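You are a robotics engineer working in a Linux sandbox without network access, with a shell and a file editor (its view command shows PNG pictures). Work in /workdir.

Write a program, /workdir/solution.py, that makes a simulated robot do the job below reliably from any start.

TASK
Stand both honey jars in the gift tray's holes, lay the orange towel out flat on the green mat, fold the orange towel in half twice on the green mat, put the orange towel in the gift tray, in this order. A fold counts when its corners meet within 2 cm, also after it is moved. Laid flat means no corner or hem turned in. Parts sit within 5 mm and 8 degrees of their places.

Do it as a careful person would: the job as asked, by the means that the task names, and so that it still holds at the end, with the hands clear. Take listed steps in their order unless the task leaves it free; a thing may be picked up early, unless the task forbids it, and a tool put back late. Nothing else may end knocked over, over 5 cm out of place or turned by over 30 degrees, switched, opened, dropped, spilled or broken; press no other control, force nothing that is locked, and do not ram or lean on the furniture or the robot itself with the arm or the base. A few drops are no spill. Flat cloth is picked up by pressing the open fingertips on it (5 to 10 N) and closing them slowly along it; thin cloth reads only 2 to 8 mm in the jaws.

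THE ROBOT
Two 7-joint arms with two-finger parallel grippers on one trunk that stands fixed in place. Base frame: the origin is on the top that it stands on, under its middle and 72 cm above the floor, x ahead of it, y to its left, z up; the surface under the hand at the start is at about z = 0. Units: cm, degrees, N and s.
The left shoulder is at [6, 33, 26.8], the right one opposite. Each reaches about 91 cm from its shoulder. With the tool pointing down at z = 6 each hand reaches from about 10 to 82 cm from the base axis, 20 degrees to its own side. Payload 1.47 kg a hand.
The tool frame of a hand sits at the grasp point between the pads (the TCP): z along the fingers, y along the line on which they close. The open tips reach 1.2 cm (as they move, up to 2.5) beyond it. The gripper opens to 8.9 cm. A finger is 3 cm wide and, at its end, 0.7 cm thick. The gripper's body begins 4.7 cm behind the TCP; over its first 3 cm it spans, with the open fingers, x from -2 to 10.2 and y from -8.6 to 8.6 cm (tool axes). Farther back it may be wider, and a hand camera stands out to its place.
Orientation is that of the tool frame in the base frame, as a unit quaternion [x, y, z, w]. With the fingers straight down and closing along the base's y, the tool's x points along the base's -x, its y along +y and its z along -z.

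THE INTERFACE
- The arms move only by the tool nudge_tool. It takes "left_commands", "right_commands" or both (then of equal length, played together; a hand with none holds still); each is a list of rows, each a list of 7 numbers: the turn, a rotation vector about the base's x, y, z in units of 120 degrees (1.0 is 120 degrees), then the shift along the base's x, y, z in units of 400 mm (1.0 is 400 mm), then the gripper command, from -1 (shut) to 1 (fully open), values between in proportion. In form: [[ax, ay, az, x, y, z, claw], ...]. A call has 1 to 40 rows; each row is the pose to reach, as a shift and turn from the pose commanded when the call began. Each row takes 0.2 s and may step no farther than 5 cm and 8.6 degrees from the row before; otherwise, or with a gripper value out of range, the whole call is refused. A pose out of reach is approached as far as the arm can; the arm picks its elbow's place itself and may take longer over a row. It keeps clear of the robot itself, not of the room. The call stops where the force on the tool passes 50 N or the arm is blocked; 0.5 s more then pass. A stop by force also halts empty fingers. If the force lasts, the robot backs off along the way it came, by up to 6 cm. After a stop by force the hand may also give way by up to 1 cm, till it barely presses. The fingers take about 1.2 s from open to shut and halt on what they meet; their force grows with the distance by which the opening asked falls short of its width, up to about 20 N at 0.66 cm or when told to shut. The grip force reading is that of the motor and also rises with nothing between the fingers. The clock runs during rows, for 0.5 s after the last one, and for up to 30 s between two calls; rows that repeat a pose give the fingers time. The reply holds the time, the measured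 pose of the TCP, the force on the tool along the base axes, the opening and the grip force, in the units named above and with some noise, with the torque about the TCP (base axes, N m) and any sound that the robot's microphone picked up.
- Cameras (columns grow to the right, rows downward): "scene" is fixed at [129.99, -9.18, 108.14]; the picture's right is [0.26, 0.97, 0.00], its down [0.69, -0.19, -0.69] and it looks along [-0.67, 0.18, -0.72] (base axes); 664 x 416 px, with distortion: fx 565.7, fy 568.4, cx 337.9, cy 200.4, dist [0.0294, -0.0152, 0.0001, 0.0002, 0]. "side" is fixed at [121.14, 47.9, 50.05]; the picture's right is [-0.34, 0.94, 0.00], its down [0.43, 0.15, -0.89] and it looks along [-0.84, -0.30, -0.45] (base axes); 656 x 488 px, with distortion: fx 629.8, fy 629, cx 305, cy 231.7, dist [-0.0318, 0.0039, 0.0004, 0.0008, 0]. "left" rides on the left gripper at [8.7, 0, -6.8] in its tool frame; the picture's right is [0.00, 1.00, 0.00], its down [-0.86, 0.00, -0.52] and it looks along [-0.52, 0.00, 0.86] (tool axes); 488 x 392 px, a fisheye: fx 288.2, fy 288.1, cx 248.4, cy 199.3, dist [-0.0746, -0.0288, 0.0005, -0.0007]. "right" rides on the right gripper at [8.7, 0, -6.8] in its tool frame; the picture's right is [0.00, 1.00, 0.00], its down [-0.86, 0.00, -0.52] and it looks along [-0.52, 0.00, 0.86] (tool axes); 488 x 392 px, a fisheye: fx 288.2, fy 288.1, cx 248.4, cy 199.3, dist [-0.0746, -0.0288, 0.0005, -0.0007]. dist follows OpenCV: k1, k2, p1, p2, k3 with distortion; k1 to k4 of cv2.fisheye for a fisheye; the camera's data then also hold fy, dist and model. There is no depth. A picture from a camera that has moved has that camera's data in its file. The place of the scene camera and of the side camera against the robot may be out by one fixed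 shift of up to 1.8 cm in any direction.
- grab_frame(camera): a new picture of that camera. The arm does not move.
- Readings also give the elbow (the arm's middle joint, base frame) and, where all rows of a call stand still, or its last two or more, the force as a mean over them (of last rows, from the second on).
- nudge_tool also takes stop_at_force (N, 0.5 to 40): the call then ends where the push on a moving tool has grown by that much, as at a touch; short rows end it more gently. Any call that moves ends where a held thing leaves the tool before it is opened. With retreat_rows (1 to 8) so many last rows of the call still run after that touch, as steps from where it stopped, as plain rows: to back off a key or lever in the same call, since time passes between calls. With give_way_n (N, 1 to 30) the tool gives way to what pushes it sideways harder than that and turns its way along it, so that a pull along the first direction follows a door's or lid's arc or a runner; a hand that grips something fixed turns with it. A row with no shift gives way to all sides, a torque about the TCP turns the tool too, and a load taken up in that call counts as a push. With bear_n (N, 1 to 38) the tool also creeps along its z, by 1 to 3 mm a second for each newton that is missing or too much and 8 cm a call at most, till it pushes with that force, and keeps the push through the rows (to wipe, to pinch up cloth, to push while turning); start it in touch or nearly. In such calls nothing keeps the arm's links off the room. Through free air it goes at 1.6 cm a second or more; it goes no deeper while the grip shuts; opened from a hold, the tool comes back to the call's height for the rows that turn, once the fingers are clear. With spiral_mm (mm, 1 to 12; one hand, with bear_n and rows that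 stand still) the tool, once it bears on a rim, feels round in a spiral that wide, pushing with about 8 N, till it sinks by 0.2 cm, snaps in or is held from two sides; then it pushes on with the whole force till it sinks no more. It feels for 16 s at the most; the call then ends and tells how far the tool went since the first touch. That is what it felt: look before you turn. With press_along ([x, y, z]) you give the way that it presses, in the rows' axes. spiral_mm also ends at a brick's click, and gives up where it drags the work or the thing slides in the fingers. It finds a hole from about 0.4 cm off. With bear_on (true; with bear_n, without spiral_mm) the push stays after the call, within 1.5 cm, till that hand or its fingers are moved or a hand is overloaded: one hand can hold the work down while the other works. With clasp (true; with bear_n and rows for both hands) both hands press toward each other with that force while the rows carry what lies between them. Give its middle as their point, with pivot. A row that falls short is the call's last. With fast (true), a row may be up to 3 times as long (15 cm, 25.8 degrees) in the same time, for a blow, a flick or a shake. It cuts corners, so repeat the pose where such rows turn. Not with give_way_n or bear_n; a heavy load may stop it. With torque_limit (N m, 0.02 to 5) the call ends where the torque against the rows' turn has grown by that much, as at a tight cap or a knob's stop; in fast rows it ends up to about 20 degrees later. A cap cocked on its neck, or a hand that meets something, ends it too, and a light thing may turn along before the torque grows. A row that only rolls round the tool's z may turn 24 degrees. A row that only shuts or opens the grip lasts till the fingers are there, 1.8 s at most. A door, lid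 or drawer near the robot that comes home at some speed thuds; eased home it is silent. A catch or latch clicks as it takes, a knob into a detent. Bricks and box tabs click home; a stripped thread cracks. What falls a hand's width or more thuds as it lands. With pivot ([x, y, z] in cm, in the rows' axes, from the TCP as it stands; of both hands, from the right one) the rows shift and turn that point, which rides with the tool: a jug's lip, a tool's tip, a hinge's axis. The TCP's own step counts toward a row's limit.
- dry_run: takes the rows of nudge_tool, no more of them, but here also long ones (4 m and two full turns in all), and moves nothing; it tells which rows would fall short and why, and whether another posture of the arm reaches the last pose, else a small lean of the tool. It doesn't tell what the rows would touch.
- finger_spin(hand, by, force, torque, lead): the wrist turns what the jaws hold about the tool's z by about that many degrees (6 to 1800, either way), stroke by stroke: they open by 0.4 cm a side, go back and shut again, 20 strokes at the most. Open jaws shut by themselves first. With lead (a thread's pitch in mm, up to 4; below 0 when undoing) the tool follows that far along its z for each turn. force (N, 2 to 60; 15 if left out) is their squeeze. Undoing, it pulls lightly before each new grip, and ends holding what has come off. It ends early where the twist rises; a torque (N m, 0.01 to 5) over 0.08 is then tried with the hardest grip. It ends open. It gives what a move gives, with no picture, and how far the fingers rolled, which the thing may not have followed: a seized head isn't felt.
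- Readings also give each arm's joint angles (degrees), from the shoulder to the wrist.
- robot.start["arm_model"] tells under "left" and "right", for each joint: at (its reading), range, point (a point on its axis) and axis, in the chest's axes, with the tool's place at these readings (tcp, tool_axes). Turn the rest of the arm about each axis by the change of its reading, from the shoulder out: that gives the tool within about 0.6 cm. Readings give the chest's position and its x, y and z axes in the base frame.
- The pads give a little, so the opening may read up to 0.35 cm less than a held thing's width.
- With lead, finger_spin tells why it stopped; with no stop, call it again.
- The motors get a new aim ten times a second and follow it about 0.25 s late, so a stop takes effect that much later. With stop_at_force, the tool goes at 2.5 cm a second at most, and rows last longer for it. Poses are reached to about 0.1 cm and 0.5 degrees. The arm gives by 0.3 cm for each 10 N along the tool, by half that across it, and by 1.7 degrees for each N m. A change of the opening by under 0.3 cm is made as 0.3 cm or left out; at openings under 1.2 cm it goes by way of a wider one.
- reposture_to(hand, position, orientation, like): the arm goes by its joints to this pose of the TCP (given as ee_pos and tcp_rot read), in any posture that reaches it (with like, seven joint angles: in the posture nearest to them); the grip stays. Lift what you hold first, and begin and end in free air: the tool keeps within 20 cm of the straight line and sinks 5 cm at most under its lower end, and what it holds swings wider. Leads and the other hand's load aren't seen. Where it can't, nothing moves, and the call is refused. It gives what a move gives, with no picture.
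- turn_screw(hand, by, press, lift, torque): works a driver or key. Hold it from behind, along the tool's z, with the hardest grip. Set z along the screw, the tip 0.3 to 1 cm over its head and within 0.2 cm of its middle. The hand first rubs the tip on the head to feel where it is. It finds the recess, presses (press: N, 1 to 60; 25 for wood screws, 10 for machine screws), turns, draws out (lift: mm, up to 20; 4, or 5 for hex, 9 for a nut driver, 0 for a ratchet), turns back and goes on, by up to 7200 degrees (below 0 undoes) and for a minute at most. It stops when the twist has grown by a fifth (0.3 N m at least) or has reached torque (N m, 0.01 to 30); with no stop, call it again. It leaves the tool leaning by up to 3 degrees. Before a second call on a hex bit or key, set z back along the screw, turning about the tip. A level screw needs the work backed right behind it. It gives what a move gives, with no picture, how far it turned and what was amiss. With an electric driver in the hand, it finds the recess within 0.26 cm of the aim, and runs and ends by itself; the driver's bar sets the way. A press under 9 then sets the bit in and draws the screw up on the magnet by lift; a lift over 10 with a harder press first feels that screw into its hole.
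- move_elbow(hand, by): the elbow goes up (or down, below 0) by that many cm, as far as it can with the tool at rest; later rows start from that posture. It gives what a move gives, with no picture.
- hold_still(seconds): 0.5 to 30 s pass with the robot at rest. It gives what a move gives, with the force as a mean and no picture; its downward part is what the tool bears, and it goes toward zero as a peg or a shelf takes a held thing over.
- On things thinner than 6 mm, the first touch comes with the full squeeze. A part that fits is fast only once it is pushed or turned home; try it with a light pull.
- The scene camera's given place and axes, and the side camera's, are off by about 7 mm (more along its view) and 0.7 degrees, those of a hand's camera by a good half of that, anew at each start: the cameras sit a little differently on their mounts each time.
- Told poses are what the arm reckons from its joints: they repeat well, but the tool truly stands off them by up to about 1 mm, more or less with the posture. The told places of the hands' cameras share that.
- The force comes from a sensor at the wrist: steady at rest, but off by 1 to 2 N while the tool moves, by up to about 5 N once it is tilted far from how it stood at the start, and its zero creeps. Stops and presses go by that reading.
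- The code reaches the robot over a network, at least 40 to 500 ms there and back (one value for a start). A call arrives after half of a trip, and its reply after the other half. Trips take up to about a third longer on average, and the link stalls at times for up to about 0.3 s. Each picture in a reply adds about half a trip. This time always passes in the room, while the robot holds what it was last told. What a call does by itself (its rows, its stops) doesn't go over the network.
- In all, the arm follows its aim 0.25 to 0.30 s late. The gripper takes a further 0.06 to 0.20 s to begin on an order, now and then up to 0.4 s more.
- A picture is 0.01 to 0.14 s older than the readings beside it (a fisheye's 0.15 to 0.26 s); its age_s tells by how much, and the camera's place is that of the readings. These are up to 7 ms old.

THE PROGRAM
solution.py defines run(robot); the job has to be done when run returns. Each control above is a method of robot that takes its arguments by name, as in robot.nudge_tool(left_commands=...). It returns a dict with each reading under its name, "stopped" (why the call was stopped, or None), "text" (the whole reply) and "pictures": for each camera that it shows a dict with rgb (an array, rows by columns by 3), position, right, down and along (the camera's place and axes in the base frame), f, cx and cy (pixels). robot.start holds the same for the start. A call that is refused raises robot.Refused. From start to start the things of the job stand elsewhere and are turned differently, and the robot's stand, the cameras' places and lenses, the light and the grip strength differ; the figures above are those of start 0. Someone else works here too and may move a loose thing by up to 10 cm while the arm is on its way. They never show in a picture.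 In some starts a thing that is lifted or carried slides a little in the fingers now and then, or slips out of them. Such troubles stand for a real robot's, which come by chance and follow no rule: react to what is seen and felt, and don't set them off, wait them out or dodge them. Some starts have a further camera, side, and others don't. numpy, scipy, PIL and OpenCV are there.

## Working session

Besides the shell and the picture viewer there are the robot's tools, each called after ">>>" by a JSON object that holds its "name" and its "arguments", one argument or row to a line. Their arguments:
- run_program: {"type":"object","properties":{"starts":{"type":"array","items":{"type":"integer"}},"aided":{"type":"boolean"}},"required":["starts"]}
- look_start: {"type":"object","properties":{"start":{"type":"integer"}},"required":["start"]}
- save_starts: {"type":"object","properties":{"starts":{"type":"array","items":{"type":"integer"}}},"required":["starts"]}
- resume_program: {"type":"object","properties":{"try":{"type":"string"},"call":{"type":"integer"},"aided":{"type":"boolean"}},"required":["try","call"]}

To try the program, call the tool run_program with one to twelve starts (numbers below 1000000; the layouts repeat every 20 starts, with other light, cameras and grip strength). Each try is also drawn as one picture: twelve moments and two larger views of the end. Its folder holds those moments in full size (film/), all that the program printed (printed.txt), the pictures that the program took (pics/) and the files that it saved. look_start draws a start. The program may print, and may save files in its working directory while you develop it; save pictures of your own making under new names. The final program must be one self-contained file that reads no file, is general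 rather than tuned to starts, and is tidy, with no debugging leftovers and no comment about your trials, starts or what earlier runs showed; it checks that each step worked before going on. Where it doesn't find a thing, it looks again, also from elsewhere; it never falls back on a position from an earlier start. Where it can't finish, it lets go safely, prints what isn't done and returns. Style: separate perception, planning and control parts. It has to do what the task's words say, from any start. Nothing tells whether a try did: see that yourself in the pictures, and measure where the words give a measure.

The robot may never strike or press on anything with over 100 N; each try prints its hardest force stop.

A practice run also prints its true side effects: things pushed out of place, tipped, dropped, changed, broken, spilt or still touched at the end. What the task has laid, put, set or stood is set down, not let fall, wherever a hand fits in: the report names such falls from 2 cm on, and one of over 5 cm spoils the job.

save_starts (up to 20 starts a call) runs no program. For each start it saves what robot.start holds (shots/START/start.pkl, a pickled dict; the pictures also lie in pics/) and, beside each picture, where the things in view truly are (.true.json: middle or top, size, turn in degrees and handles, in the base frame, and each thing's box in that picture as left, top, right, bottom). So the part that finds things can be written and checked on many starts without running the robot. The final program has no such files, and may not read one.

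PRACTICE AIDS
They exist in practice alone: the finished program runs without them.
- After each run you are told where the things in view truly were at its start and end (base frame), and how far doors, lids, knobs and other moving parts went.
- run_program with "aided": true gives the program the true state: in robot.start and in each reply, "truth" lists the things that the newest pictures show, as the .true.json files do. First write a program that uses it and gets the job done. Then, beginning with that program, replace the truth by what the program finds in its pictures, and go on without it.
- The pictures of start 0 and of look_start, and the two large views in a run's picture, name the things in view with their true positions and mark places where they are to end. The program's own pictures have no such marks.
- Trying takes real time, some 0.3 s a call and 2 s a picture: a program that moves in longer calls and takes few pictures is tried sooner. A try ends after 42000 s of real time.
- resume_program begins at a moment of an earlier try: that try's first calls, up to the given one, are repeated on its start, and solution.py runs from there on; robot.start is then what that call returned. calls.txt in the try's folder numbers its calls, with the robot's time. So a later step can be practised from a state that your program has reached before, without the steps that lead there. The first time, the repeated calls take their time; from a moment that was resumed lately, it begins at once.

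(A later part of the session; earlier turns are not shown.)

```bash
cd /workdir; wc -l src/*; cat src/e_job.py
```

```text
   58 src/a_head.py
  516 src/b_perception.py
  297 src/c_planning.py
  254 src/d_control.py
  545 src/e_job.py
 1670 total


# ------------------------------------------------------------------ the job

class Job:
    def __init__(self, robot):
        self.hands = Hands(robot)
        self.mounts = {hand: np.zeros(6) for hand in HANDS}
        self.mat = self.brink = self.tray = self.hem_phase = None

    # Looking

    def look(self, hand, goal, **others):
        return View(self.hands.picture(hand, goal, **others), self.mounts[hand])

    def search(self, what, lookouts, find):
        """Looks from one place after another till find makes the thing out."""
        for xy, height in lookouts:
            hand = nearest_hand(np.array(xy))
            other = other_than(hand)
            found = find(self.look(hand, watching(xy, height), **{other: parked(other)}))
            if found is not None:
                return found
        raise Setback(f'{what} is nowhere to be seen')

    def survey(self):
        """Finds the mat, and by its straight sides how the hand cameras truly sit."""
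        self.hands.reposture('right', pose((35, -30), 30))
        self.hands.reposture('left', pose((38, 22), 32))
        mat = self.search('the mat', [((40, 12), 46), ((40, -20), 46), ((40, 40), 46)], rough_mat)
        over = np.array([max(mat.middle[0], 32.), mat.middle[1]])
        pictures = [('left', self.hands.picture('left', watching(over + [0, y], height, yaw, pitch), right=parked('right')))
                    for y, height, yaw, pitch in ((-7, 42, 100, 31), (0, 46, 180, 20), (11, 40, 260, 25))]
        mat = Rectangle.around(np.concatenate([mat_points(View(picture)) for _, picture in pictures]))
        pictures += [('right', self.hands.picture('right', watching(over - [0, 8], 42, yaw, 25.), left=parked('left')))
                     for yaw in (200, 265)]
        self.mat, self.mounts = fit_mat(pictures, mat)
        self.brink = find_brink(View(pictures[0][1], self.mounts['left']), self.mat)

    def beside_mat(self, x, y):
        return np.array([max(self.mat.middle[0] + x, 30.), self.mat.middle[1] + y])

    def locate_tray(self):
        lookouts = [(self.beside_mat(x, y), 44) for x, y in ((4, 37), (12, 30), (-4, 42), (4, -37))]
        self.tray = self.search('the tray', lookouts, find_tray)

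    def loose_jars(self, hand, seated):
        """Where jars stand beside the tray; if there are none, one that has fallen is stood there first."""
        def find(view):
            lids = [lid for lid in find_lids(view, view.origin[:2], 32.)
                    if self.tray.outside(view.on_level(view.pixels(np.r_[lid, JAR_HEIGHT]), HOLE_RIM)) > -1.
                    and self.tray.outside(lid) > 1. and clear_of_robot(lid) > 0]
            righted = (self.right_jar(hand, near, 5., seated) for near in ([] if lids else find_stray_jars(view, seated)))
            return lids or next(([jar] for jar in righted if jar is not None), None)

        lookouts = [(self.beside_mat(x, y), 40) for x, y in ((2, 14), (4, 42), (8, -5), (-8, 0), (0, -20), (-12, 55))]
        return self.search('a jar', lookouts, find)

    def silhouette(self, xy, height=46., hand='left', z=.3, **others):
        return towel_on_mat(self.look(hand, watching(xy, height), **others), self.mat, self.brink, z)

    def measure(self, expected, z=.3):
        """Looks at the towel where it should lie as that rectangle; returns its silhouette and true rectangle."""
        cloth = self.silhouette(expected.middle, min(max(expected.size) + 6., 46.), z=z, right=parked('right'))
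        found = cloth.rectangle(expected.size)
        if not found.has_size(expected.size, 3.) or self.mat.outside(found.corners()).max() > 4.5:
            raise Setback('the towel is out of shape')
        return cloth, found

    def look_into_tray(self):
        rough = compartment_of(self.tray)
        view = self.look('left', watching(rough.place(2., 0.), 31.), right=parked('right'))
        return view, find_compartment(view, rough)

    def locate_heap(self):
        lookouts = [(self.beside_mat(x, y), 44) for x, y in ((5, -22), (5, 5), (15, -35), (-5, -40))]
        with suppress(Setback):
            return self.search('the towel', lookouts, lambda view: find_heap(view, self.mat, self.tray))
        self.locate_tray()
        return heap_in_tray(*self.look_into_tray())

    # The jars

    def stand_jars(self):
        self.locate_tray()
        hand = nearest_hand(self.tray.middle)
        holes = sorted(HOLES, key=lambda hole: np.linalg.norm(self.tray.place(*hole) - SHOULDER[hand]))
        if np.linalg.norm(lean_to_reach(hand, self.tray.place(*holes[0]))) < 5:
            holes.reverse()
        for count, hole in enumerate(holes):
            self.fill_hole(hand, hole, holes[:count])

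    def look_closely(self, hand, xy, height, off=0.):
        return self.look(hand, fingertips(hand, xy, height, easy_yaw(hand, xy) + off, FULL_GAP))

    def fill_hole(self, hand, hole, filled):
        for count in range(7):
            place, seated = self.tray.place(*hole), [self.tray.place(*other) for other in filled]
            for off in (-60., 60., 0.) if count else (0.,):
                view = self.look_closely(hand, place, 17., off)
                if any(np.linalg.norm(lid - place) < 1.1 for lid in find_lids(view, place, 5., JAR_HEIGHT + TRAY_FLOOR)):
                    return
            try:
                place = find_hole(view, place)
                if place is None:
                    raise Setback('the hole is not where it was')
                self.move_jar(hand, place, seated)
            except Setback:
                self.free_hands()
                self.locate_tray()
                with suppress(Setback):
                    self.right_jar(hand, self.tray.place(*np.mean(HOLES, axis=0)), 9., seated)
                self.free_hands()
        raise Setback('a jar does not stand in its hole')

    def move_jar(self, hand, hole, seated):
        jars = sorted(self.loose_jars(hand, seated), key=lambda jar: min(
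            np.linalg.norm(jar - hole), 2 * np.linalg.norm(jar - self.open_spot(hand))))
        others = jars[1:] + seated
        for take, put in jar_grips(hand, jars[0], hole, others)[:12]:
            if self.hands.can_follow({hand: way_round(hand, self.hands.aim[hand], take, 16.)
                                      + way_round(hand, take, put, 16.)}):
                break
        else:
            raise Setback('the jar is out of reach')
        view = self.look(hand, changed(take, z=19., gap=FULL_GAP))
        lids = [lid for lid in find_lids(view, jars[0], 14.) if all(np.linalg.norm(lid - other) > 2. for other in others)]
        if not lids:
            self.right_jar(hand, jars[0], 9., others)
        lids = [lid for lid in lids if np.linalg.norm(lid - jars[0]) < 2.]
        if not lids:
            raise Setback('the jar is not where it was')
        take = changed(take, xy=lids[0])
        self.hands.take_jar(hand, take)
        take, put = changed(take, gap=0.), changed(put, gap=0.)
        way = way_round(hand, take, raised(put, 5.), JAR_GRIP + TRAY_RIM + 2.)
        if any(distance_to_way(way, other) < 8.2 for other in others):
            way = way_round(hand, take, raised(put, 5.), JAR_GRIP + JAR_HEIGHT + 3.)
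        self.hands.carry({hand: way})
        try:
            self.hands.seat_jar(hand, put)
        except Setback:
            self.hands.carry({hand: way_round(hand, self.hands.aim[hand], raised(take, 3.), 18.)})
            raise
        self.hands.let_go([hand], JAR_GAP - .3)

    def open_spot(self, hand):
        return SHOULDER[hand] + 46. * unit(self.mat.middle + [13., -15.] - SHOULDER[hand])

    def right_jar(self, hand, near, reach, seated):
        """Stands the jar that has fallen near that place on the mat and returns where; None if there is no jar."""
        hands, spot = self.hands, self.open_spot(hand)
        obstacles = np.r_[tray_rims(self.tray), jar_walls(seated)]
        for _ in range(6):
            over = SHOULDER[hand] + unit(near - SHOULDER[hand]) * np.clip(np.linalg.norm(near - SHOULDER[hand]), 19., 62.)
            views = [self.look_closely(hand, over, 20., off) for off in (-90., 0., 90.)]
            for jar in find_standing_jars(views, near, reach):
                if all(np.linalg.norm(jar - other) > 3. for other in seated):
                    return jar
            jar = fit_jar(views, near, reach, seated)
            if jar is None:
                return None
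            middle, axis = jar
            for take, put in rightings(hand, middle, axis, spot, obstacles):
                if hands.can_follow({hand: way_round(hand, hands.aim[hand], take, 16.)}):
                    hands.take_jar(hand, take)
                    hands.carry({hand: way_round(hand, hands.aim[hand], put, 17. if self.tray.outside(near) < 9. else 8.)})
                    hands.put_back([hand])
                    hands.rest([hand])
                    near, reach = spot, 7.
                    break
            else:
                start, end = freeing(hand, middle, axis, spot, obstacles)
                hands.rub({hand: [raised(start, .5), end]}, 3.)
                near, reach = end[:2], 7.
        raise Setback('a jar lies on its side')

    # Spreading the towel

    def insist(self, hands, pinch):
        """Calls pinch, with the number of the try, till it doesn't fail."""
        for count in range(2):
            try:
                return pinch(count)
            except Setback:
                self.hands.put_back([hand for hand in hands if self.hands.at(hand)[2] < 8.] or hands)
        return pinch(2)

    def take_tip(self, hand, over, direction, inward=None, **others):
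        """Pinches the corner that sticks out farthest in that direction, closing along its middle or along inward."""
        def pinch(count):
            tip, middle = self.silhouette(over, 36., hand, **others).tip(direction)
            self.hands.pinch({hand: tip_grip(hand, tip, middle if inward is None else inward, count)})

        self.insist([hand], pinch)

    def lane(self):
        """The x along which the towel is trailed, well away from the table's edge."""
        return min(self.brink - 19., 36.)

    def trail(self, hand):
        """Trails the towel, held anywhere, over the mat; the left hand takes the corner that comes last."""
        x, y = self.lane(), self.mat.middle[1]
        side, first, clear = (1, min(y + 22., 28.), 42.) if hand == 'left' else (-1, y - 33., 24.)
        top = pose((x, first), 42.)
        self.hands.carry({hand: [changed(self.hands.aim[hand], z=clear), top, top, top] + [
            pose((x, first - side * along), z, lean=(0., -side * lean)) for along, z, lean in ((2, 39, 0), (42, 21, 15), (49, 4.5, 25))]})
        self.hands.let_go([hand], 6.)
        self.take_tip('left', (max(x, 31.), first - 22. * side), heading(90 * side), right=parked('right'))

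    def take_heap(self, hand, heap):
        """Pinches the towel anywhere."""
        grip, other = fingertips(hand, heap, .3, 180., 7.), other_than(hand)
        self.hands.travel({other: parked(other), hand: raised(grip, 7.)})
        self.hands.lower(hand, grip, 4.)
        self.hands.gather([hand], 2., 5.)

    def take_corner(self):
        """Gets a corner of the towel into the left hand."""
        if not any(map(self.hands.holds, HANDS)):
            heap = self.locate_heap()
            if self.mat.outside(heap) < -6.:
                self.take_tip('left', (max(heap[0], 32.), heap[1]), heading(-55.), right=parked('right'))
            else:
                self.take_heap('left' if heap[1] > self.mat.middle[1] else 'right', heap)
        if self.hands.holds('right'):
            self.trail('right')

    def take_diagonal(self, middle):
        """From one corner in the left hand to opposite corners in both; returns their distance."""
        hands, x = self.hands, self.lane() - 1.
        top, over = fingertips('left', (x, -2.), 53., lean=25. * heading(-50)), (max(x + 1., 31.), 8.)
        for _ in range(4):
            held = hands.aim['left']
            hands.carry({'left': [changed(held, xy=.75 * held[:2] + .25 * top[:2], z=max(held[2], 24.)), top, top, top,
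                                  raised(top, -2.), pose((x + 1., 32), 37.), pose((x + 1., 37), 29.)]})
            tail = None
            with suppress(Setback):
                tail = self.silhouette(over, 36., 'right').tip(heading(-90))[0]
            if tail is None or tail[1] > 18.:
                hands.travel({'right': parked('right')})
                self.trail('left')
                continue
            self.take_tip('right', over, heading(-90))
            hands.carry(in_turn(both_hands(middle, 30., 30.)))
            span = hands.stretch(middle, 30., 47.)
            if span > TOWEL_LENGTH - 4.:
                return span
            self.keep_towel_in('right')
            self.trail('right')
        raise Setback('the hands do not get opposite corners')

    def take_long_hem(self):
        """From any heap to both hands holding the ends of a long hem; returns their distance."""
        hands, near = self.hands, min(self.brink - 24., 25.)
        y = self.mat.middle[1] + near - 29.
        start, end = np.array([min(self.brink - 4., 53.), y]), np.array([near, y])
        self.take_corner()
        span = self.take_diagonal(start)
        self.lay(start, end, span, 25.)
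        hands.carry(in_turn(*[both_hands(end, span - 3., 7.)] * 2))
        view = View(hands.snapshot('right'), self.mounts['right'])
        hand, side = ('left', 1) if stripe_bearing(view, end + [3.5, 14. - span / 2]) > 0 else ('right', -1)
        hands.carry(in_turn(both_hands(end, span, .8)))
        hands.let_go([hand])
        self.take_tip(hand, (min(start[0] - 7., 44.), y + 8. * side), heading(25 * side))
        return self.raise_hem(hand)

    def take_near_hem(self, sheet):
        """From the spread towel to both hands holding the ends of its near hem; returns their distance."""
        hands, place = self.hands, regripping_place(sheet, self.brink)
        hands.rub({hand: [fingertips(hand, each.place(4., y)) for each in (sheet, place)] for hand, y in zip(HANDS, (16., -16.))})
        for hand, side in zip(HANDS, (1, -1)):
            self.take_tip(hand, (31., place.middle[1] + 12. * side), heading(180. - 30. * side), heading(-48. * side))
            hands.carry({hand: [changed(hands.aim[hand], shift=(0., -2.5 * side, 0.))]})
        return self.raise_hem('left')

    def raise_hem(self, surer):
        """Holds the hem up taut and returns its span. If it is no long hem, only the surer hand keeps its hold."""
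        middle = np.array([30., self.mat.middle[1] - 1.])
        self.hands.carry(in_turn(both_hands(middle, 26., 34.)))
        span = self.hands.stretch(middle, 34., 42.)
        if not TOWEL_WIDTH - 1. < span < TOWEL_LENGTH - 1.7:
            self.keep_towel_in(surer)
            raise Setback('the hands do not hold a long hem')
        return span

    def lay(self, start, end, span, hanging):
        first, *stations = laying_down(start, end, span, hanging)
        self.hands.carry(in_turn(first, first))
        self.hands.carry(in_turn(*stations), step=2.5)

    def lay_out(self, span):
        """Lays the towel down from its held hem and returns where.

        The hem is let go just beyond the table's edge, where its creases fall open, and then drawn back.
        One hand or the other has the towel all that time.
        """
        hands, place, (start, end) = self.hands, spreading_place(self.mat), laying_lane(self.mat, self.brink)
        self.lay(start, end, span, TOWEL_WIDTH - 1.)
        hands.let_go(['left'])
        cloth = self.silhouette((self.brink - 16., end[1] + 3.), 42.)
        seen = cloth.rectangle(place.size)
        sheet = replace(seen, middle=seen.place((TOWEL_WIDTH - seen.size[0]) / 2, 0.), size=place.size)
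        spots = {'left': (-6., 17.), 'right': (-12.5, -14.)} if place.turn else {'left': (-12.5, 16.), 'right': (-12.5, -16.)}
        if (abs(seen.size[1] - TOWEL_LENGTH) > 6. or cloth.outline[:, 0].min() > self.brink - 17.
                or not all(cloth.covers(sheet.place(*spot)) for spot in spots.values())):
            raise Setback('the towel did not open out')

        hands.reach_down({'left': fingertips('left', sheet.place(*spots['left']))})
        hands.pin('left')
        hands.let_go(['right'])
        hands.reach_down({'right': fingertips('right', sheet.place(*spots['right']))})
        hands.stroke({hand: [fingertips(hand, place.place(*spot))] for hand, spot in spots.items()})
        return place

    def spread(self):
        """Lays the towel flat and returns its rectangle. Turning it over brings on top what is tucked under."""
        sheet = None
        for _ in range(4):
            sheet, flat = self.smooth_corners(self.lay_out(self.take_near_hem(sheet) if sheet else self.take_long_hem()))
            if flat:
                return self.square_up(sheet)
        raise Setback('the towel does not lie flat')

    def smooth_corners(self, sheet):
        """Strokes out the corners that are bent or turned in, and returns the towel's rectangle and whether it is flat."""
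        for count, tolerance in enumerate((.55, .7, .8, 1.)):
            cloth, sheet = self.measure(replace(sheet, size=TOWEL_SIZE))
            bent = bent_corners(cloth, sheet, self.mat, tolerance)
            if not bent or count == 3 or cloth.flaw(sheet) > 7.:
                break
            for corner in bent:
                hand = HANDS[int(sheet.local(corner)[1] < 0)]
                if count and cloth.missing(corner) < 1.7:
                    self.hands.rub({hand: unbending(hand, sheet, corner, 5.6 - .8 * count)}, 6.)
                else:
                    self.stroke_out(hand, sheet, corner)
        self.hem_phase = sum(cloth.stripe_phase(sheet.place(-sheet.size[0] / 2, y), sheet.axes()[0]) for y in (-8., 0., 8.))
        return sheet, not bent and cloth.flaw(sheet) < 1. and sheet.has_size(TOWEL_SIZE, .9)

    def square_up(self, sheet):
        """Gives the flat towel the skew at which its corners come to lie on one another."""
        for _ in range(2):
            if abs(BEST_SKEW - sheet.skew) > .8:
                self.hands.rub(in_turn(*squaring(sheet, BEST_SKEW - sheet.skew)))
                sheet = self.measure(sheet)[1]
        return sheet

    def stroke_out(self, hand, sheet, corner):
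        """One hand holds the long hem down while the other strokes along it and out over the corner."""
        (end, side), other = np.sign(sheet.local(corner)), other_than(hand)

        def on_hem(which, inside):
            return fingertips(which, corner - np.array([1.4 * end, inside * side]) @ sheet.axes(), 0., 180. + sheet.turn)

        self.hands.reach_down({hand: on_hem(hand, 9.), other: on_hem(other, 31.)})
        self.hands.pin(other)
        self.hands.stroke({hand: [on_hem(hand, -1.5)]}, 2.5)
        self.hands.rise([other])

    # Folding

    def reach_exactly(self, grips, cloth, across):
        """Reaches down to the grips, correcting them on the way by how the stripes run between the fingers."""
        hands = self.hands
        hands.reach_down({hand: raised(grip, .7) for hand, grip in grips.items()})
        offsets = {hand: finger_offset(View(hands.snapshot(hand), self.mounts[hand]), hands.tips(hand), cloth, across)
                   for hand in grips}
        hands.touch_down({hand: changed(grip, xy=grip[:2] - np.clip(offsets[hand], -.4, .4) * across)
                          for hand, grip in grips.items()})

    def lift_middle(self, cloth, sheet, doubled):
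        """Pinches all layers at both ends of the sheet's middle line; two come up evenly only from their very middle."""
        hands, (inset, gap, force) = self.hands, (1.6, 5.6, 11.) if doubled else (1.4, 4., 7.)
        grips = both_hands(sheet.middle, sheet.size[0] - 2 * inset, 0., sheet.turn, 180. + sheet.turn, gap=gap)
        if doubled:
            self.reach_exactly(grips, cloth, normal(sheet.axes()[0]))
        else:
            hands.reach_down(grips)
        with suppress(Setback):
            hands.gather(HANDS, 1.3, force)
            hands.rise(HANDS, 3.)
            if all((2.6 if doubled and hand == 'right' else 1.5) * ONE_LAYER < hands.width(hand) < .8 for hand in HANDS):
                return
        hands.put_back(['left'] if hands.width('right') < 2.6 * ONE_LAYER else HANDS)
        raise Setback('the towel does not come up evenly')

    def fold(self, sheet, doubled):
        """Folds the sheet in half along its own x and returns the new rectangle, whose crease faces the robot."""
        cloth, sheet = self.measure(sheet, z=.6 if doubled else .3)
        hands, size = self.hands, np.array([sheet.size[1] / 2, sheet.size[0]])
        self.lift_middle(cloth, sheet, doubled)
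        crease = np.array([min(self.brink - 4., 56.) - size[0], max(self.mat.corners()[:, 1].min() + size[1] / 2 + 2.5, 0.)])
        hands.carry(in_turn(*combing(sheet, hands.span(), self.brink, crease, 35 if doubled else 20)), step=2.2)
        hands.set_gap(HANDS, 3.)
        hands.move({hand: [changed(hands.aim[hand], shift=(-3., 0., 0.), lean=hands.aim[hand][4:6] - [7., 0.])] for hand in HANDS}, step=1.5)
        hands.rise(HANDS)
        hands.rest(HANDS)
        cloth, folded = self.measure(Rectangle(crease + [size[0] / 2, 0.], 0., size), z=.6)
        if not (folded.has_size(size, 1.8) if doubled else hems_meet(cloth, folded)):
            raise Setback('the corners of the fold do not meet')
        return folded

    def unbend_corners(self, folded):
        """Makes the open corners of the towel, folded once, lie down."""
        self.hands.rub({hand: unbending(hand, folded, corner) for hand, corner in zip(HANDS, folded.corners()[[2, 1]])}, 6.)

    def lay_corner_down(self, packet):
        """Makes the packet's top corner lie on the others. Seen from above it could stand up unnoticed."""
        for tolerance, depth in ((1.15, 4.8), (1.35, 6.4), (1.5, 4.), (1.7, None)):
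            packet = self.measure(packet, z=.6)[1]
            view = self.look('left', peering(packet))
            if corner_height(view, towel_on_mat(view, self.mat, self.brink, 0.), packet) < tolerance:
                return
            if depth:
                self.hands.rub({'left': unbending('left', packet, packet.corners()[0], depth)}, 6.)
        raise Setback('a corner of the towel stands up')

    def press_out(self, hand, packet, height):
        for way in pressing_out(hand, packet, height):
            self.hands.rub({hand: way}, 6.5)

    def make_corners_meet(self, look, height, limit, curl=0.):
        """Smooths the packet that look shows till its corners meet within the limit; its closed end may curl by so much."""
        leeway = np.array([1. + curl, 1.])
        for count, tolerance in enumerate((1.3, 1.45, 1.5, 1.55, 1.6)):
            cloth, packet = look()
            if parting(cloth, packet, self.hem_phase) < min(tolerance, limit) and packet.has_size(PACKET_SIZE, leeway):
                return packet
            if count == 4 or not packet.has_size(PACKET_SIZE, leeway + .8):
                raise Setback('the corners of the folds do not meet')
            self.press_out('left', packet, height)

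    def fold_twice(self, sheet):
        """Returns the packet's rectangle; its spine is on its own plus y side and its corners are at its minus x end."""
        folded = self.fold(sheet, doubled=False)
        self.unbend_corners(folded)
        folded = self.fold(folded, doubled=True)
        self.press_out('right', folded.crosswise(), .5)
        turned = Rectangle(np.array([np.clip(self.mat.middle[0] + 5., 30., 39.), self.mat.middle[1] - 7.]), 0., PACKET_SIZE)
        self.hands.rub({'left': [fingertips('left', place.middle, .3, place.turn + 90., 7.8) for place in (folded.crosswise(), turned)]})
        self.lay_corner_down(turned)
        return self.make_corners_meet(lambda: self.measure(turned, z=.6), .5, 1.51)

    # Packing

    def take_spine(self, packet):
        """The right hand holds the packet's spine up, so that the left can clamp all layers flat at its middle."""
        hands, (pleat, held_up) = self.hands, raising_spine(packet)
        hands.pinch({'right': pleat}, 6., 1.8)
        hands.carry({'right': [held_up]}, step=2.)
        way = clamping_spine(packet, hands.tips('right'))
        hands.travel({'left': changed(way[0], shift=(0., 9., 8.))})
        hands.move({'left': way}, step=2.5)
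        hands.carry({'left': [changed(way[-1], gap=gap) for gap in (3., 1.5, 0., 0.)]})
        along, outward = packet.axes()
        hands.move({'right': [changed(held_up, shift=(*2. * along, -1.))]})
        hands.set_gap(['right'], 4.)
        hands.move({'right': [changed(hands.aim['right'], shift=(*(x * along + y * outward), z))
                              for x, y, z in ((2., -4., 5.), (2., -20., 12.))]})

    def pack(self, packet):
        """Draws the packet into the tray by its spine."""
        self.locate_tray()
        _, compartment = empty = self.look_into_tray()
        self.take_spine(self.measure(packet, z=.6)[1])
        self.hands.carry({'left': over_the_rim(self.hands.tips('left')[:2], compartment)}, step=2.)
        self.hands.let_go(['left'], 3.)
        self.make_corners_meet(lambda: self.packet_in_tray(empty), TRAY_FLOOR + .5, 1.6, curl=1.5)

    def packet_in_tray(self, empty):
        """The packed towel's silhouette and rectangle, apart from its closed corner, which may stand up a little."""
        cloth = towel_in_tray(*self.look_into_tray(), empty)
        cloth.disregard(cloth.rectangle(PACKET_SIZE).corners()[2], 9.)
        return cloth, cloth.rectangle(PACKET_SIZE)

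    # After a setback

    def bring_down(self, holding):
        """Takes the held towel over the mat and lowers it till it lies there."""
        hands = self.hands
        shift = [self.lane() - 3., self.mat.middle[1] - 8.] - np.mean([hands.tips(hand)[:2] for hand in holding], axis=0)
        clear = 16. if len(holding) == 2 else 36.
        hands.follow({hand: [raised(hands.aim[hand], max(16. - hands.at(hand)[2], 0.))]
                      + [fingertips(hand, hands.tips(hand)[:2] + shift, z, hands.aim[hand][3])
                         for z in (max(hands.tips(hand)[2], clear), 6.)] for hand in holding}, step=3.)

    def keep_towel_in(self, hand):
        """Leaves the towel in that hand, or else in the other, and takes the free hand out of the way."""
        hands = self.hands
        if all(map(hands.holds, HANDS)):
            self.bring_down(HANDS)
        free = [other_than(hand)] if hands.holds(hand) else [each for each in HANDS if not hands.holds(each)]
        hands.let_go(free, 6.)
        hands.rest(free)

    def free_hands(self):
        """Sets down whatever the hands hold and takes them aside."""
        hands = self.hands
        hands.call('hold_still', seconds=1.)
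        holding = [hand for hand in HANDS if hands.holds(hand)]
        if holding and max(map(hands.width, holding)) < 3.:
            if len(holding) == 1:
                self.keep_towel_in(*holding)
            self.bring_down(holding)
        if holding:
            hands.put_back(holding)
        for hand in HANDS:
            if hands.at(hand)[2] < 16.:
                hands.let_go([hand], max(hands.width(hand), JAR_GAP))
        hands.rest(HANDS)

    def recover(self, keep_hold):
        """Gets ready to spread the towel anew; a corner that is still held saves looking for one."""
        if keep_hold:
            with suppress(Setback):
                return self.keep_towel_in('left')
        self.free_hands()

    def fold_and_pack(self):
        """Goes through all steps of the towel, and from the beginning again where one does not come out well."""
        for attempt in range(ATTEMPTS):
            began = self.hands.readings['time']
            try:
                return self.pack(self.fold_twice(self.spread()))
            except Setback as setback:
                if attempt == ATTEMPTS - 1:
                    raise
                print(f'Starting the towel anew, because {setback}')
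                self.recover(keep_hold=self.hands.readings['time'] - began > 30.)


def run(robot):
    job = Job(robot)
    steps = [(job.survey, 'find the mat'), (job.stand_jars, 'stand both jars in the holes'),
             (job.fold_and_pack, 'lay the towel flat, fold it twice and put it in the tray')]
    try:
        while steps:
            steps[0][0]()
            steps.pop(0)
    except Setback as setback:
        print(f'Not done, because {setback}:', '; '.join(name for _, name in steps))
    with suppress(Setback):
        job.free_hands()
```

```bash
cd /workdir; cat src/a_head.py src/d_control.py
```

```text
"""Stand the honey jars in the gift tray, spread the towel on the mat, fold it twice and put it in the tray.

Lengths are in cm, angles in degrees, forces in N, all in the robot's base frame.
"""
from contextlib import suppress
from dataclasses import dataclass, replace
from itertools import product

import cv2
import numpy as np
from scipy.optimize import differential_evolution, least_squares
from scipy.spatial.transform import Rotation

cv2.setNumThreads(1)

HANDS = ('left', 'right')
SHOULDER = {'left': np.array([6., 33.]), 'right': np.array([6., -33.])}
FEET, FOOT_RADIUS = (*SHOULDER.values(), np.zeros(2)), 6.3
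CAMERA_IN_TOOL = (8.7, 0., -6.8)
WRIST_TO_TOOL, FULL_GAP = 25.8, 8.9

MAT_SIZE = 46., 51.
JAR_RADIUS, JAR_HEIGHT, LID_RADIUS = 2.6, 7.6, 2.52
JAR_GRIP, JAR_GAP = 6.3, 7.
TRAY_SIZE, TRAY_RIM, TRAY_FLOOR = np.array([36., 21.8]), 3.6, .5
HOLES, HOLE_RADIUS, HOLE_RIM = ((-14.2, -7.), (-14.2, 7.)), 2.78, 2.5
COMPARTMENT, COMPARTMENT_SIZE = (3.5, 0.), np.array([27.5, 20.4])
TOWEL_LENGTH, TOWEL_WIDTH = 43., 31.5
TOWEL_SIZE = np.array([TOWEL_WIDTH, TOWEL_LENGTH])
PACKET_SIZE = np.array([TOWEL_LENGTH, TOWEL_WIDTH]) / 2
STRIPE_PITCH, ORANGE, BEST_SKEW = 4.85, .38, .9
ONE_LAYER = .125
ATTEMPTS = 24


class Setback(Exception):
    """A step did not come out as planned."""


def unit(v):
    return np.asarray(v, float) / (np.linalg.norm(v, axis=-1, keepdims=True) + 1e-9)


def heading(angle):
    return np.array([np.cos(np.radians(angle)), np.sin(np.radians(angle))])


def bearing(v):
    return float(np.degrees(np.arctan2(v[1], v[0])))


def normal(v):
    return np.array([-v[1], v[0]])


def nearest_turn(angle, wanted, period=180.):
    """The angle, changed by whole periods, that comes closest to the wanted one."""
    return angle + period * round((wanted - angle) / period)


# ------------------------------------------------------------------ control

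class Arms:
    """Moves the two hands along straight lines between poses and keeps the newest readings."""

    def __init__(self, robot):
        self.robot = robot
        self.readings = dict(robot.start)
        self.aim = {}
        for hand in HANDS:
            self.aim[hand] = pose((0, 0), 0, gap=FULL_GAP)
            self.adopt_measured(hand)

    def at(self, hand):
        return np.array(self.readings[hand + '_ee_pos'], float)

    def turned(self, hand):
        return Rotation.from_quat(self.readings[hand + '_tcp_rot'])

    def tips(self, hand):
        return self.at(hand) + self.turned(hand).apply([0, 0, 2.5])

    def span(self):
        return np.linalg.norm(self.tips('left') - self.tips('right'))

    def width(self, hand):
        return self.readings[hand + '_grip_width']

    def call(self, control, **arguments):
        try:
            reply = getattr(self.robot, control)(**arguments)
        except self.robot.Refused as refusal:
            raise Setback(f'{control} was refused: {refusal}')
        self.readings.update(reply)
        return reply

    def adopt_measured(self, hand):
        self.aim[hand] = pose_of(self.at(hand), self.turned(hand), self.aim[hand][3], self.aim[hand][6])

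    def commands(self, paths):
        rows = {}
        for hand, poses in paths.items():
            back = self.turned(hand).inv()
            rows[hand + '_commands'] = [
                [*((orientation(p) * back).as_rotvec(degrees=True) / 120).tolist(),
                 *((p[:3] - self.at(hand)) / 40).tolist(),
                 float(np.clip(2 * p[6] / FULL_GAP - 1, -1, 1))] for p in poses]
        return rows

    def interpolate(self, ways, step, turn):
        """Cuts the ways, lists of poses of equal length for each hand, into rows that keep in step."""
        paths = {hand: [] for hand in ways}
        last = {hand: changed(self.aim[hand], xy=self.at(hand)[:2], z=self.at(hand)[2]) for hand in ways}
        for stops in zip(*ways.values()):
            stops = dict(zip(ways, stops))
            legs = [stops[hand] - last[hand] for hand in ways]
            count = int(np.ceil(max(max(np.linalg.norm(d[:3]) / step, (abs(d[3]) + np.linalg.norm(d[4:6])) / turn, 1)
                                    for d in legs)))
            for hand, d in zip(ways, legs):
                paths[hand] += [last[hand] + d * k / count for k in range(1, count + 1)]
            last = stops
        return paths

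    def follow(self, ways, step=4.5, turn=7., **options):
        """Moves through the ways and returns why the move was stopped, or None."""
        paths = self.interpolate(ways, step, turn)
        count = len(next(iter(paths.values())))
        for first in range(0, count, 40):
            part = {hand: poses[first:first + 40] for hand, poses in paths.items()}
            stopped = self.call('nudge_tool', **self.commands(part), **options)['stopped']
            for hand, poses in part.items():
                self.aim[hand] = poses[-1].copy()
            if stopped or 'bear_n' in options or any(self.is_off(hand) for hand in part):
                for hand in part:
                    self.adopt_measured(hand)
                return stopped or (None if 'bear_n' in options else 'fell short')
        return None

    def is_off(self, hand):
        twist = (orientation(self.aim[hand]) * self.turned(hand).inv()).magnitude()
        return np.linalg.norm(self.aim[hand][:3] - self.at(hand)) > 1.5 or np.degrees(twist) > 3

    def can_follow(self, ways):
        return 'fall short' not in self.robot.dry_run(**self.commands(self.interpolate(ways, 60., 60.)))['text']

    def reposture(self, hand, goal):
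        """Goes to the pose with the elbow straight up and the wrist in the middle of its range."""
        azimuth, mirror = bearing(goal[:2] - SHOULDER[hand]), np.sign(SHOULDER[hand][1])
        like = [-mirror * azimuth, -15., 0., 110., 0., 75., mirror * (goal[3] - azimuth - 180.)]
        self.call('reposture_to', hand=hand, position=goal[:3].tolist(),
                  orientation=orientation(goal).as_quat().tolist(), like=np.array(like).tolist())
        self.aim[hand] = changed(goal, gap=self.aim[hand][6])
        self.adopt_measured(hand)

    def contortion(self, hand):
        """How awkwardly the arm stands: over 1 with the elbow far out to one side or the wrist flipped over."""
        wrist = self.at(hand) - self.turned(hand).apply([0, 0, WRIST_TO_TOOL])
        aside = (self.readings[hand + '_elbow'][:2] - SHOULDER[hand]) @ normal(unit(wrist[:2] - SHOULDER[hand]))
        return max(abs(aside) / 24., abs(self.readings[hand + '_joint angles'][4]) / 125.)


class Hands(Arms):
    """What the hands can do with jars and cloth. A skill that doesn't work raises Setback."""

    def move(self, ways, **options):
        stopped = self.follow(ways, **options)
        if stopped:
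            raise Setback(stopped)

    def is_in_the_way(self, hand, way, room):
        return distance_to_way([self.aim[other_than(hand)], *way], self.at(hand)[:2]) < room

    def travel(self, goals, height=16.):
        """Takes empty hands to their goals over everything that stands on the table; an idle hand makes room."""
        def ways():
            return {hand: way_round(hand, self.aim[hand], goal, height) + [goal] for hand, goal in goals.items()}

        for other in set(HANDS) - set(goals):
            if self.aim[other][6] > 2. and self.is_in_the_way(other, *ways().values(), 27.):
                self.rest([other])
            elif self.is_in_the_way(other, *ways().values(), 13.):
                raise Setback('the hands are in the way of each other')
        if max(map(self.contortion, goals)) > 1. or self.follow(ways()):
            self.rest(list(goals))
            self.move(ways())

    def raise_elbows(self, hands):
        for hand in hands:
            if self.contortion(hand) > .25:
                with suppress(Setback):
                    self.call('move_elbow', hand=hand, by=15.)

    def rest(self, hands):
        """Takes empty hands aside and there, well apart, brings their arms out of any awkward posture."""
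        apart = {hand: (self.at(hand) - self.at(other_than(hand)))[:2] for hand in hands}
        if any(np.linalg.norm(offset) < 16. for offset in apart.values()):
            self.follow({hand: [changed(self.aim[hand], shift=(*7. * unit(offset), 0.))] for hand, offset in apart.items()},
                        step=.5, stop_at_force=12.)
        if self.follow({hand: way_round(hand, self.aim[hand], parked(hand), 18.) for hand in hands}):
            for hand in sorted(hands, key=lambda hand: np.linalg.norm(self.at(hand) - parked(hand)[:3])) * 2:
                out = self.at(hand)[:2] - SHOULDER[hand]
                xy = SHOULDER[hand] + unit(out) * np.clip(np.linalg.norm(out), 28., 34.)
                self.follow({hand: [changed(self.aim[hand], z=max(self.at(hand)[2], 14.))]})
                self.follow({hand: [changed(self.aim[hand], xy=xy, z=24.)]})
                self.follow({hand: way_round(hand, self.aim[hand], parked(hand), 18.)})
        for hand in hands:
            if self.at(hand)[2] > 18. and self.span() > 42.:
                with suppress(Setback):
                    self.reposture(hand, parked(hand))

    def picture(self, hand, goal, **others):
        self.travel({hand: goal, **others})
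        return self.snapshot(hand)

    def snapshot(self, hand):
        return self.call('grab_frame', camera=hand)['pictures'][hand]

    def set_gap(self, hands, gap):
        self.follow({hand: [changed(self.aim[hand], gap=gap)] * 2 for hand in hands})

    def lower(self, hand, goal, force):
        """Goes to the goal unless the hand touches something first, and tells whether it did."""
        return self.follow({hand: [goal]}, step=.5, stop_at_force=force) is not None

    def rise(self, hands, by=6.):
        up = {hand: [raised(self.aim[hand], by)] for hand in hands}
        if self.follow(up, step=by / 3):
            self.move(up, step=by / 3)

    def let_go(self, hands, gap=4.):
        self.set_gap(hands, gap)
        with suppress(Setback):
            self.rise(hands)

    def take_jar(self, hand, grip):
        self.travel({hand: raised(grip, 5.3)}, 12.)
        if self.lower(hand, grip, 5.):
            raise Setback('the fingers met something beside the jar')
        self.set_gap([hand], 0.)
        if abs(self.width(hand) - 2 * JAR_RADIUS) > .5:
            raise Setback('the jar is not in the fingers')

    def seat_jar(self, hand, seated):
        """Lowers the held jar into a hole, feeling for it if the jar lands on the rim."""
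        self.lower(hand, raised(seated, -.6), 4.)
        if 1.4 < self.at(hand)[2] - seated[2] < 2.8:
            self.follow({hand: [self.aim[hand]] * 3}, bear_n=8., spiral_mm=5., press_along=[0, 0, -1])
        if self.at(hand)[2] > seated[2] + 1.6:
            raise Setback('the jar did not go into the hole')

    def reach_down(self, poses):
        self.travel({hand: raised(p, 5.) for hand, p in poses.items()}, 12.)
        self.raise_elbows(poses)
        self.touch_down(poses)

    def touch_down(self, poses):
        self.follow({hand: [raised(p, .45)] for hand, p in poses.items()}, step=.5, stop_at_force=15.)
        if any(np.linalg.norm(self.at(hand) - p[:3]) > 1.8 for hand, p in poses.items()):
            raise Setback('the fingers do not get down to the cloth')

    def bear(self, ways, force, **options):
        """Lets the fingertips' push on the cloth build up, and keeps it along the ways."""
        self.follow({hand: [self.aim[hand]] * 8 + way for hand, way in ways.items()},
                    step=.8, turn=5., bear_n=force, press_along=[0, 0, -1], **options)

    def pinch(self, grips, force=7., gathered=1.3):
        self.reach_down(grips)
        self.gather(grips, gathered, force)

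    def gather(self, hands, gathered, force):
        """Presses the open fingertips on the cloth, gathers a ridge between them, shuts on it and lifts it a little."""
        self.bear({hand: [changed(self.aim[hand], gap=gap) for gap in np.linspace(self.aim[hand][6], gathered, 7)]
                   for hand in hands}, force)
        self.set_gap(hands, 0.)
        self.rise(hands, 2.)
        self.check_held(hands)

    def pin(self, hand):
        """Holds the cloth under the fingertips down till that hand is moved again."""
        self.bear({hand: []}, 6., bear_on=True)

    def stroke(self, ways, force=4.):
        """Bears on the cloth under the fingertips, takes it along the ways and lifts off."""
        self.bear({hand: [raised(p, .45) for p in way] for hand, way in ways.items()}, force)
        self.rise(ways)

    def rub(self, ways, force=4.):
        """Reaches down to the first pose of each way and strokes slowly through the others."""
        self.reach_down({hand: way[0] for hand, way in ways.items()})
        self.stroke({hand: [p for a, b in zip(way, way[1:]) for p in np.linspace(a, b, 8)] for hand, way in ways.items()}, force)

    def holds(self, hand):
        return self.aim[hand][6] < .5 and self.width(hand) >= ONE_LAYER

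    def check_held(self, hands):
        if not all(self.holds(hand) for hand in hands):
            raise Setback('the fingers are empty')

    def put_back(self, hands):
        """Lowers the hands till they or what they hold touch down, and lets go."""
        self.follow({hand: [changed(self.aim[hand], z=3.1)] for hand in hands}, step=1., stop_at_force=4.)
        self.let_go(hands, max(4., *(self.width(hand) + 2.2 for hand in hands)))

    def carry(self, ways, step=3.):
        self.move(ways, step=step)
        self.check_held(ways)

    def stretch(self, middle, height, widest):
        """Draws the hands apart till the cloth between them is taut, or to the widest, and returns their distance."""
        self.follow(in_turn(both_hands(middle, widest, height)), step=.25, stop_at_force=2.5)
        self.check_held(HANDS)
        return self.span() - .2
```

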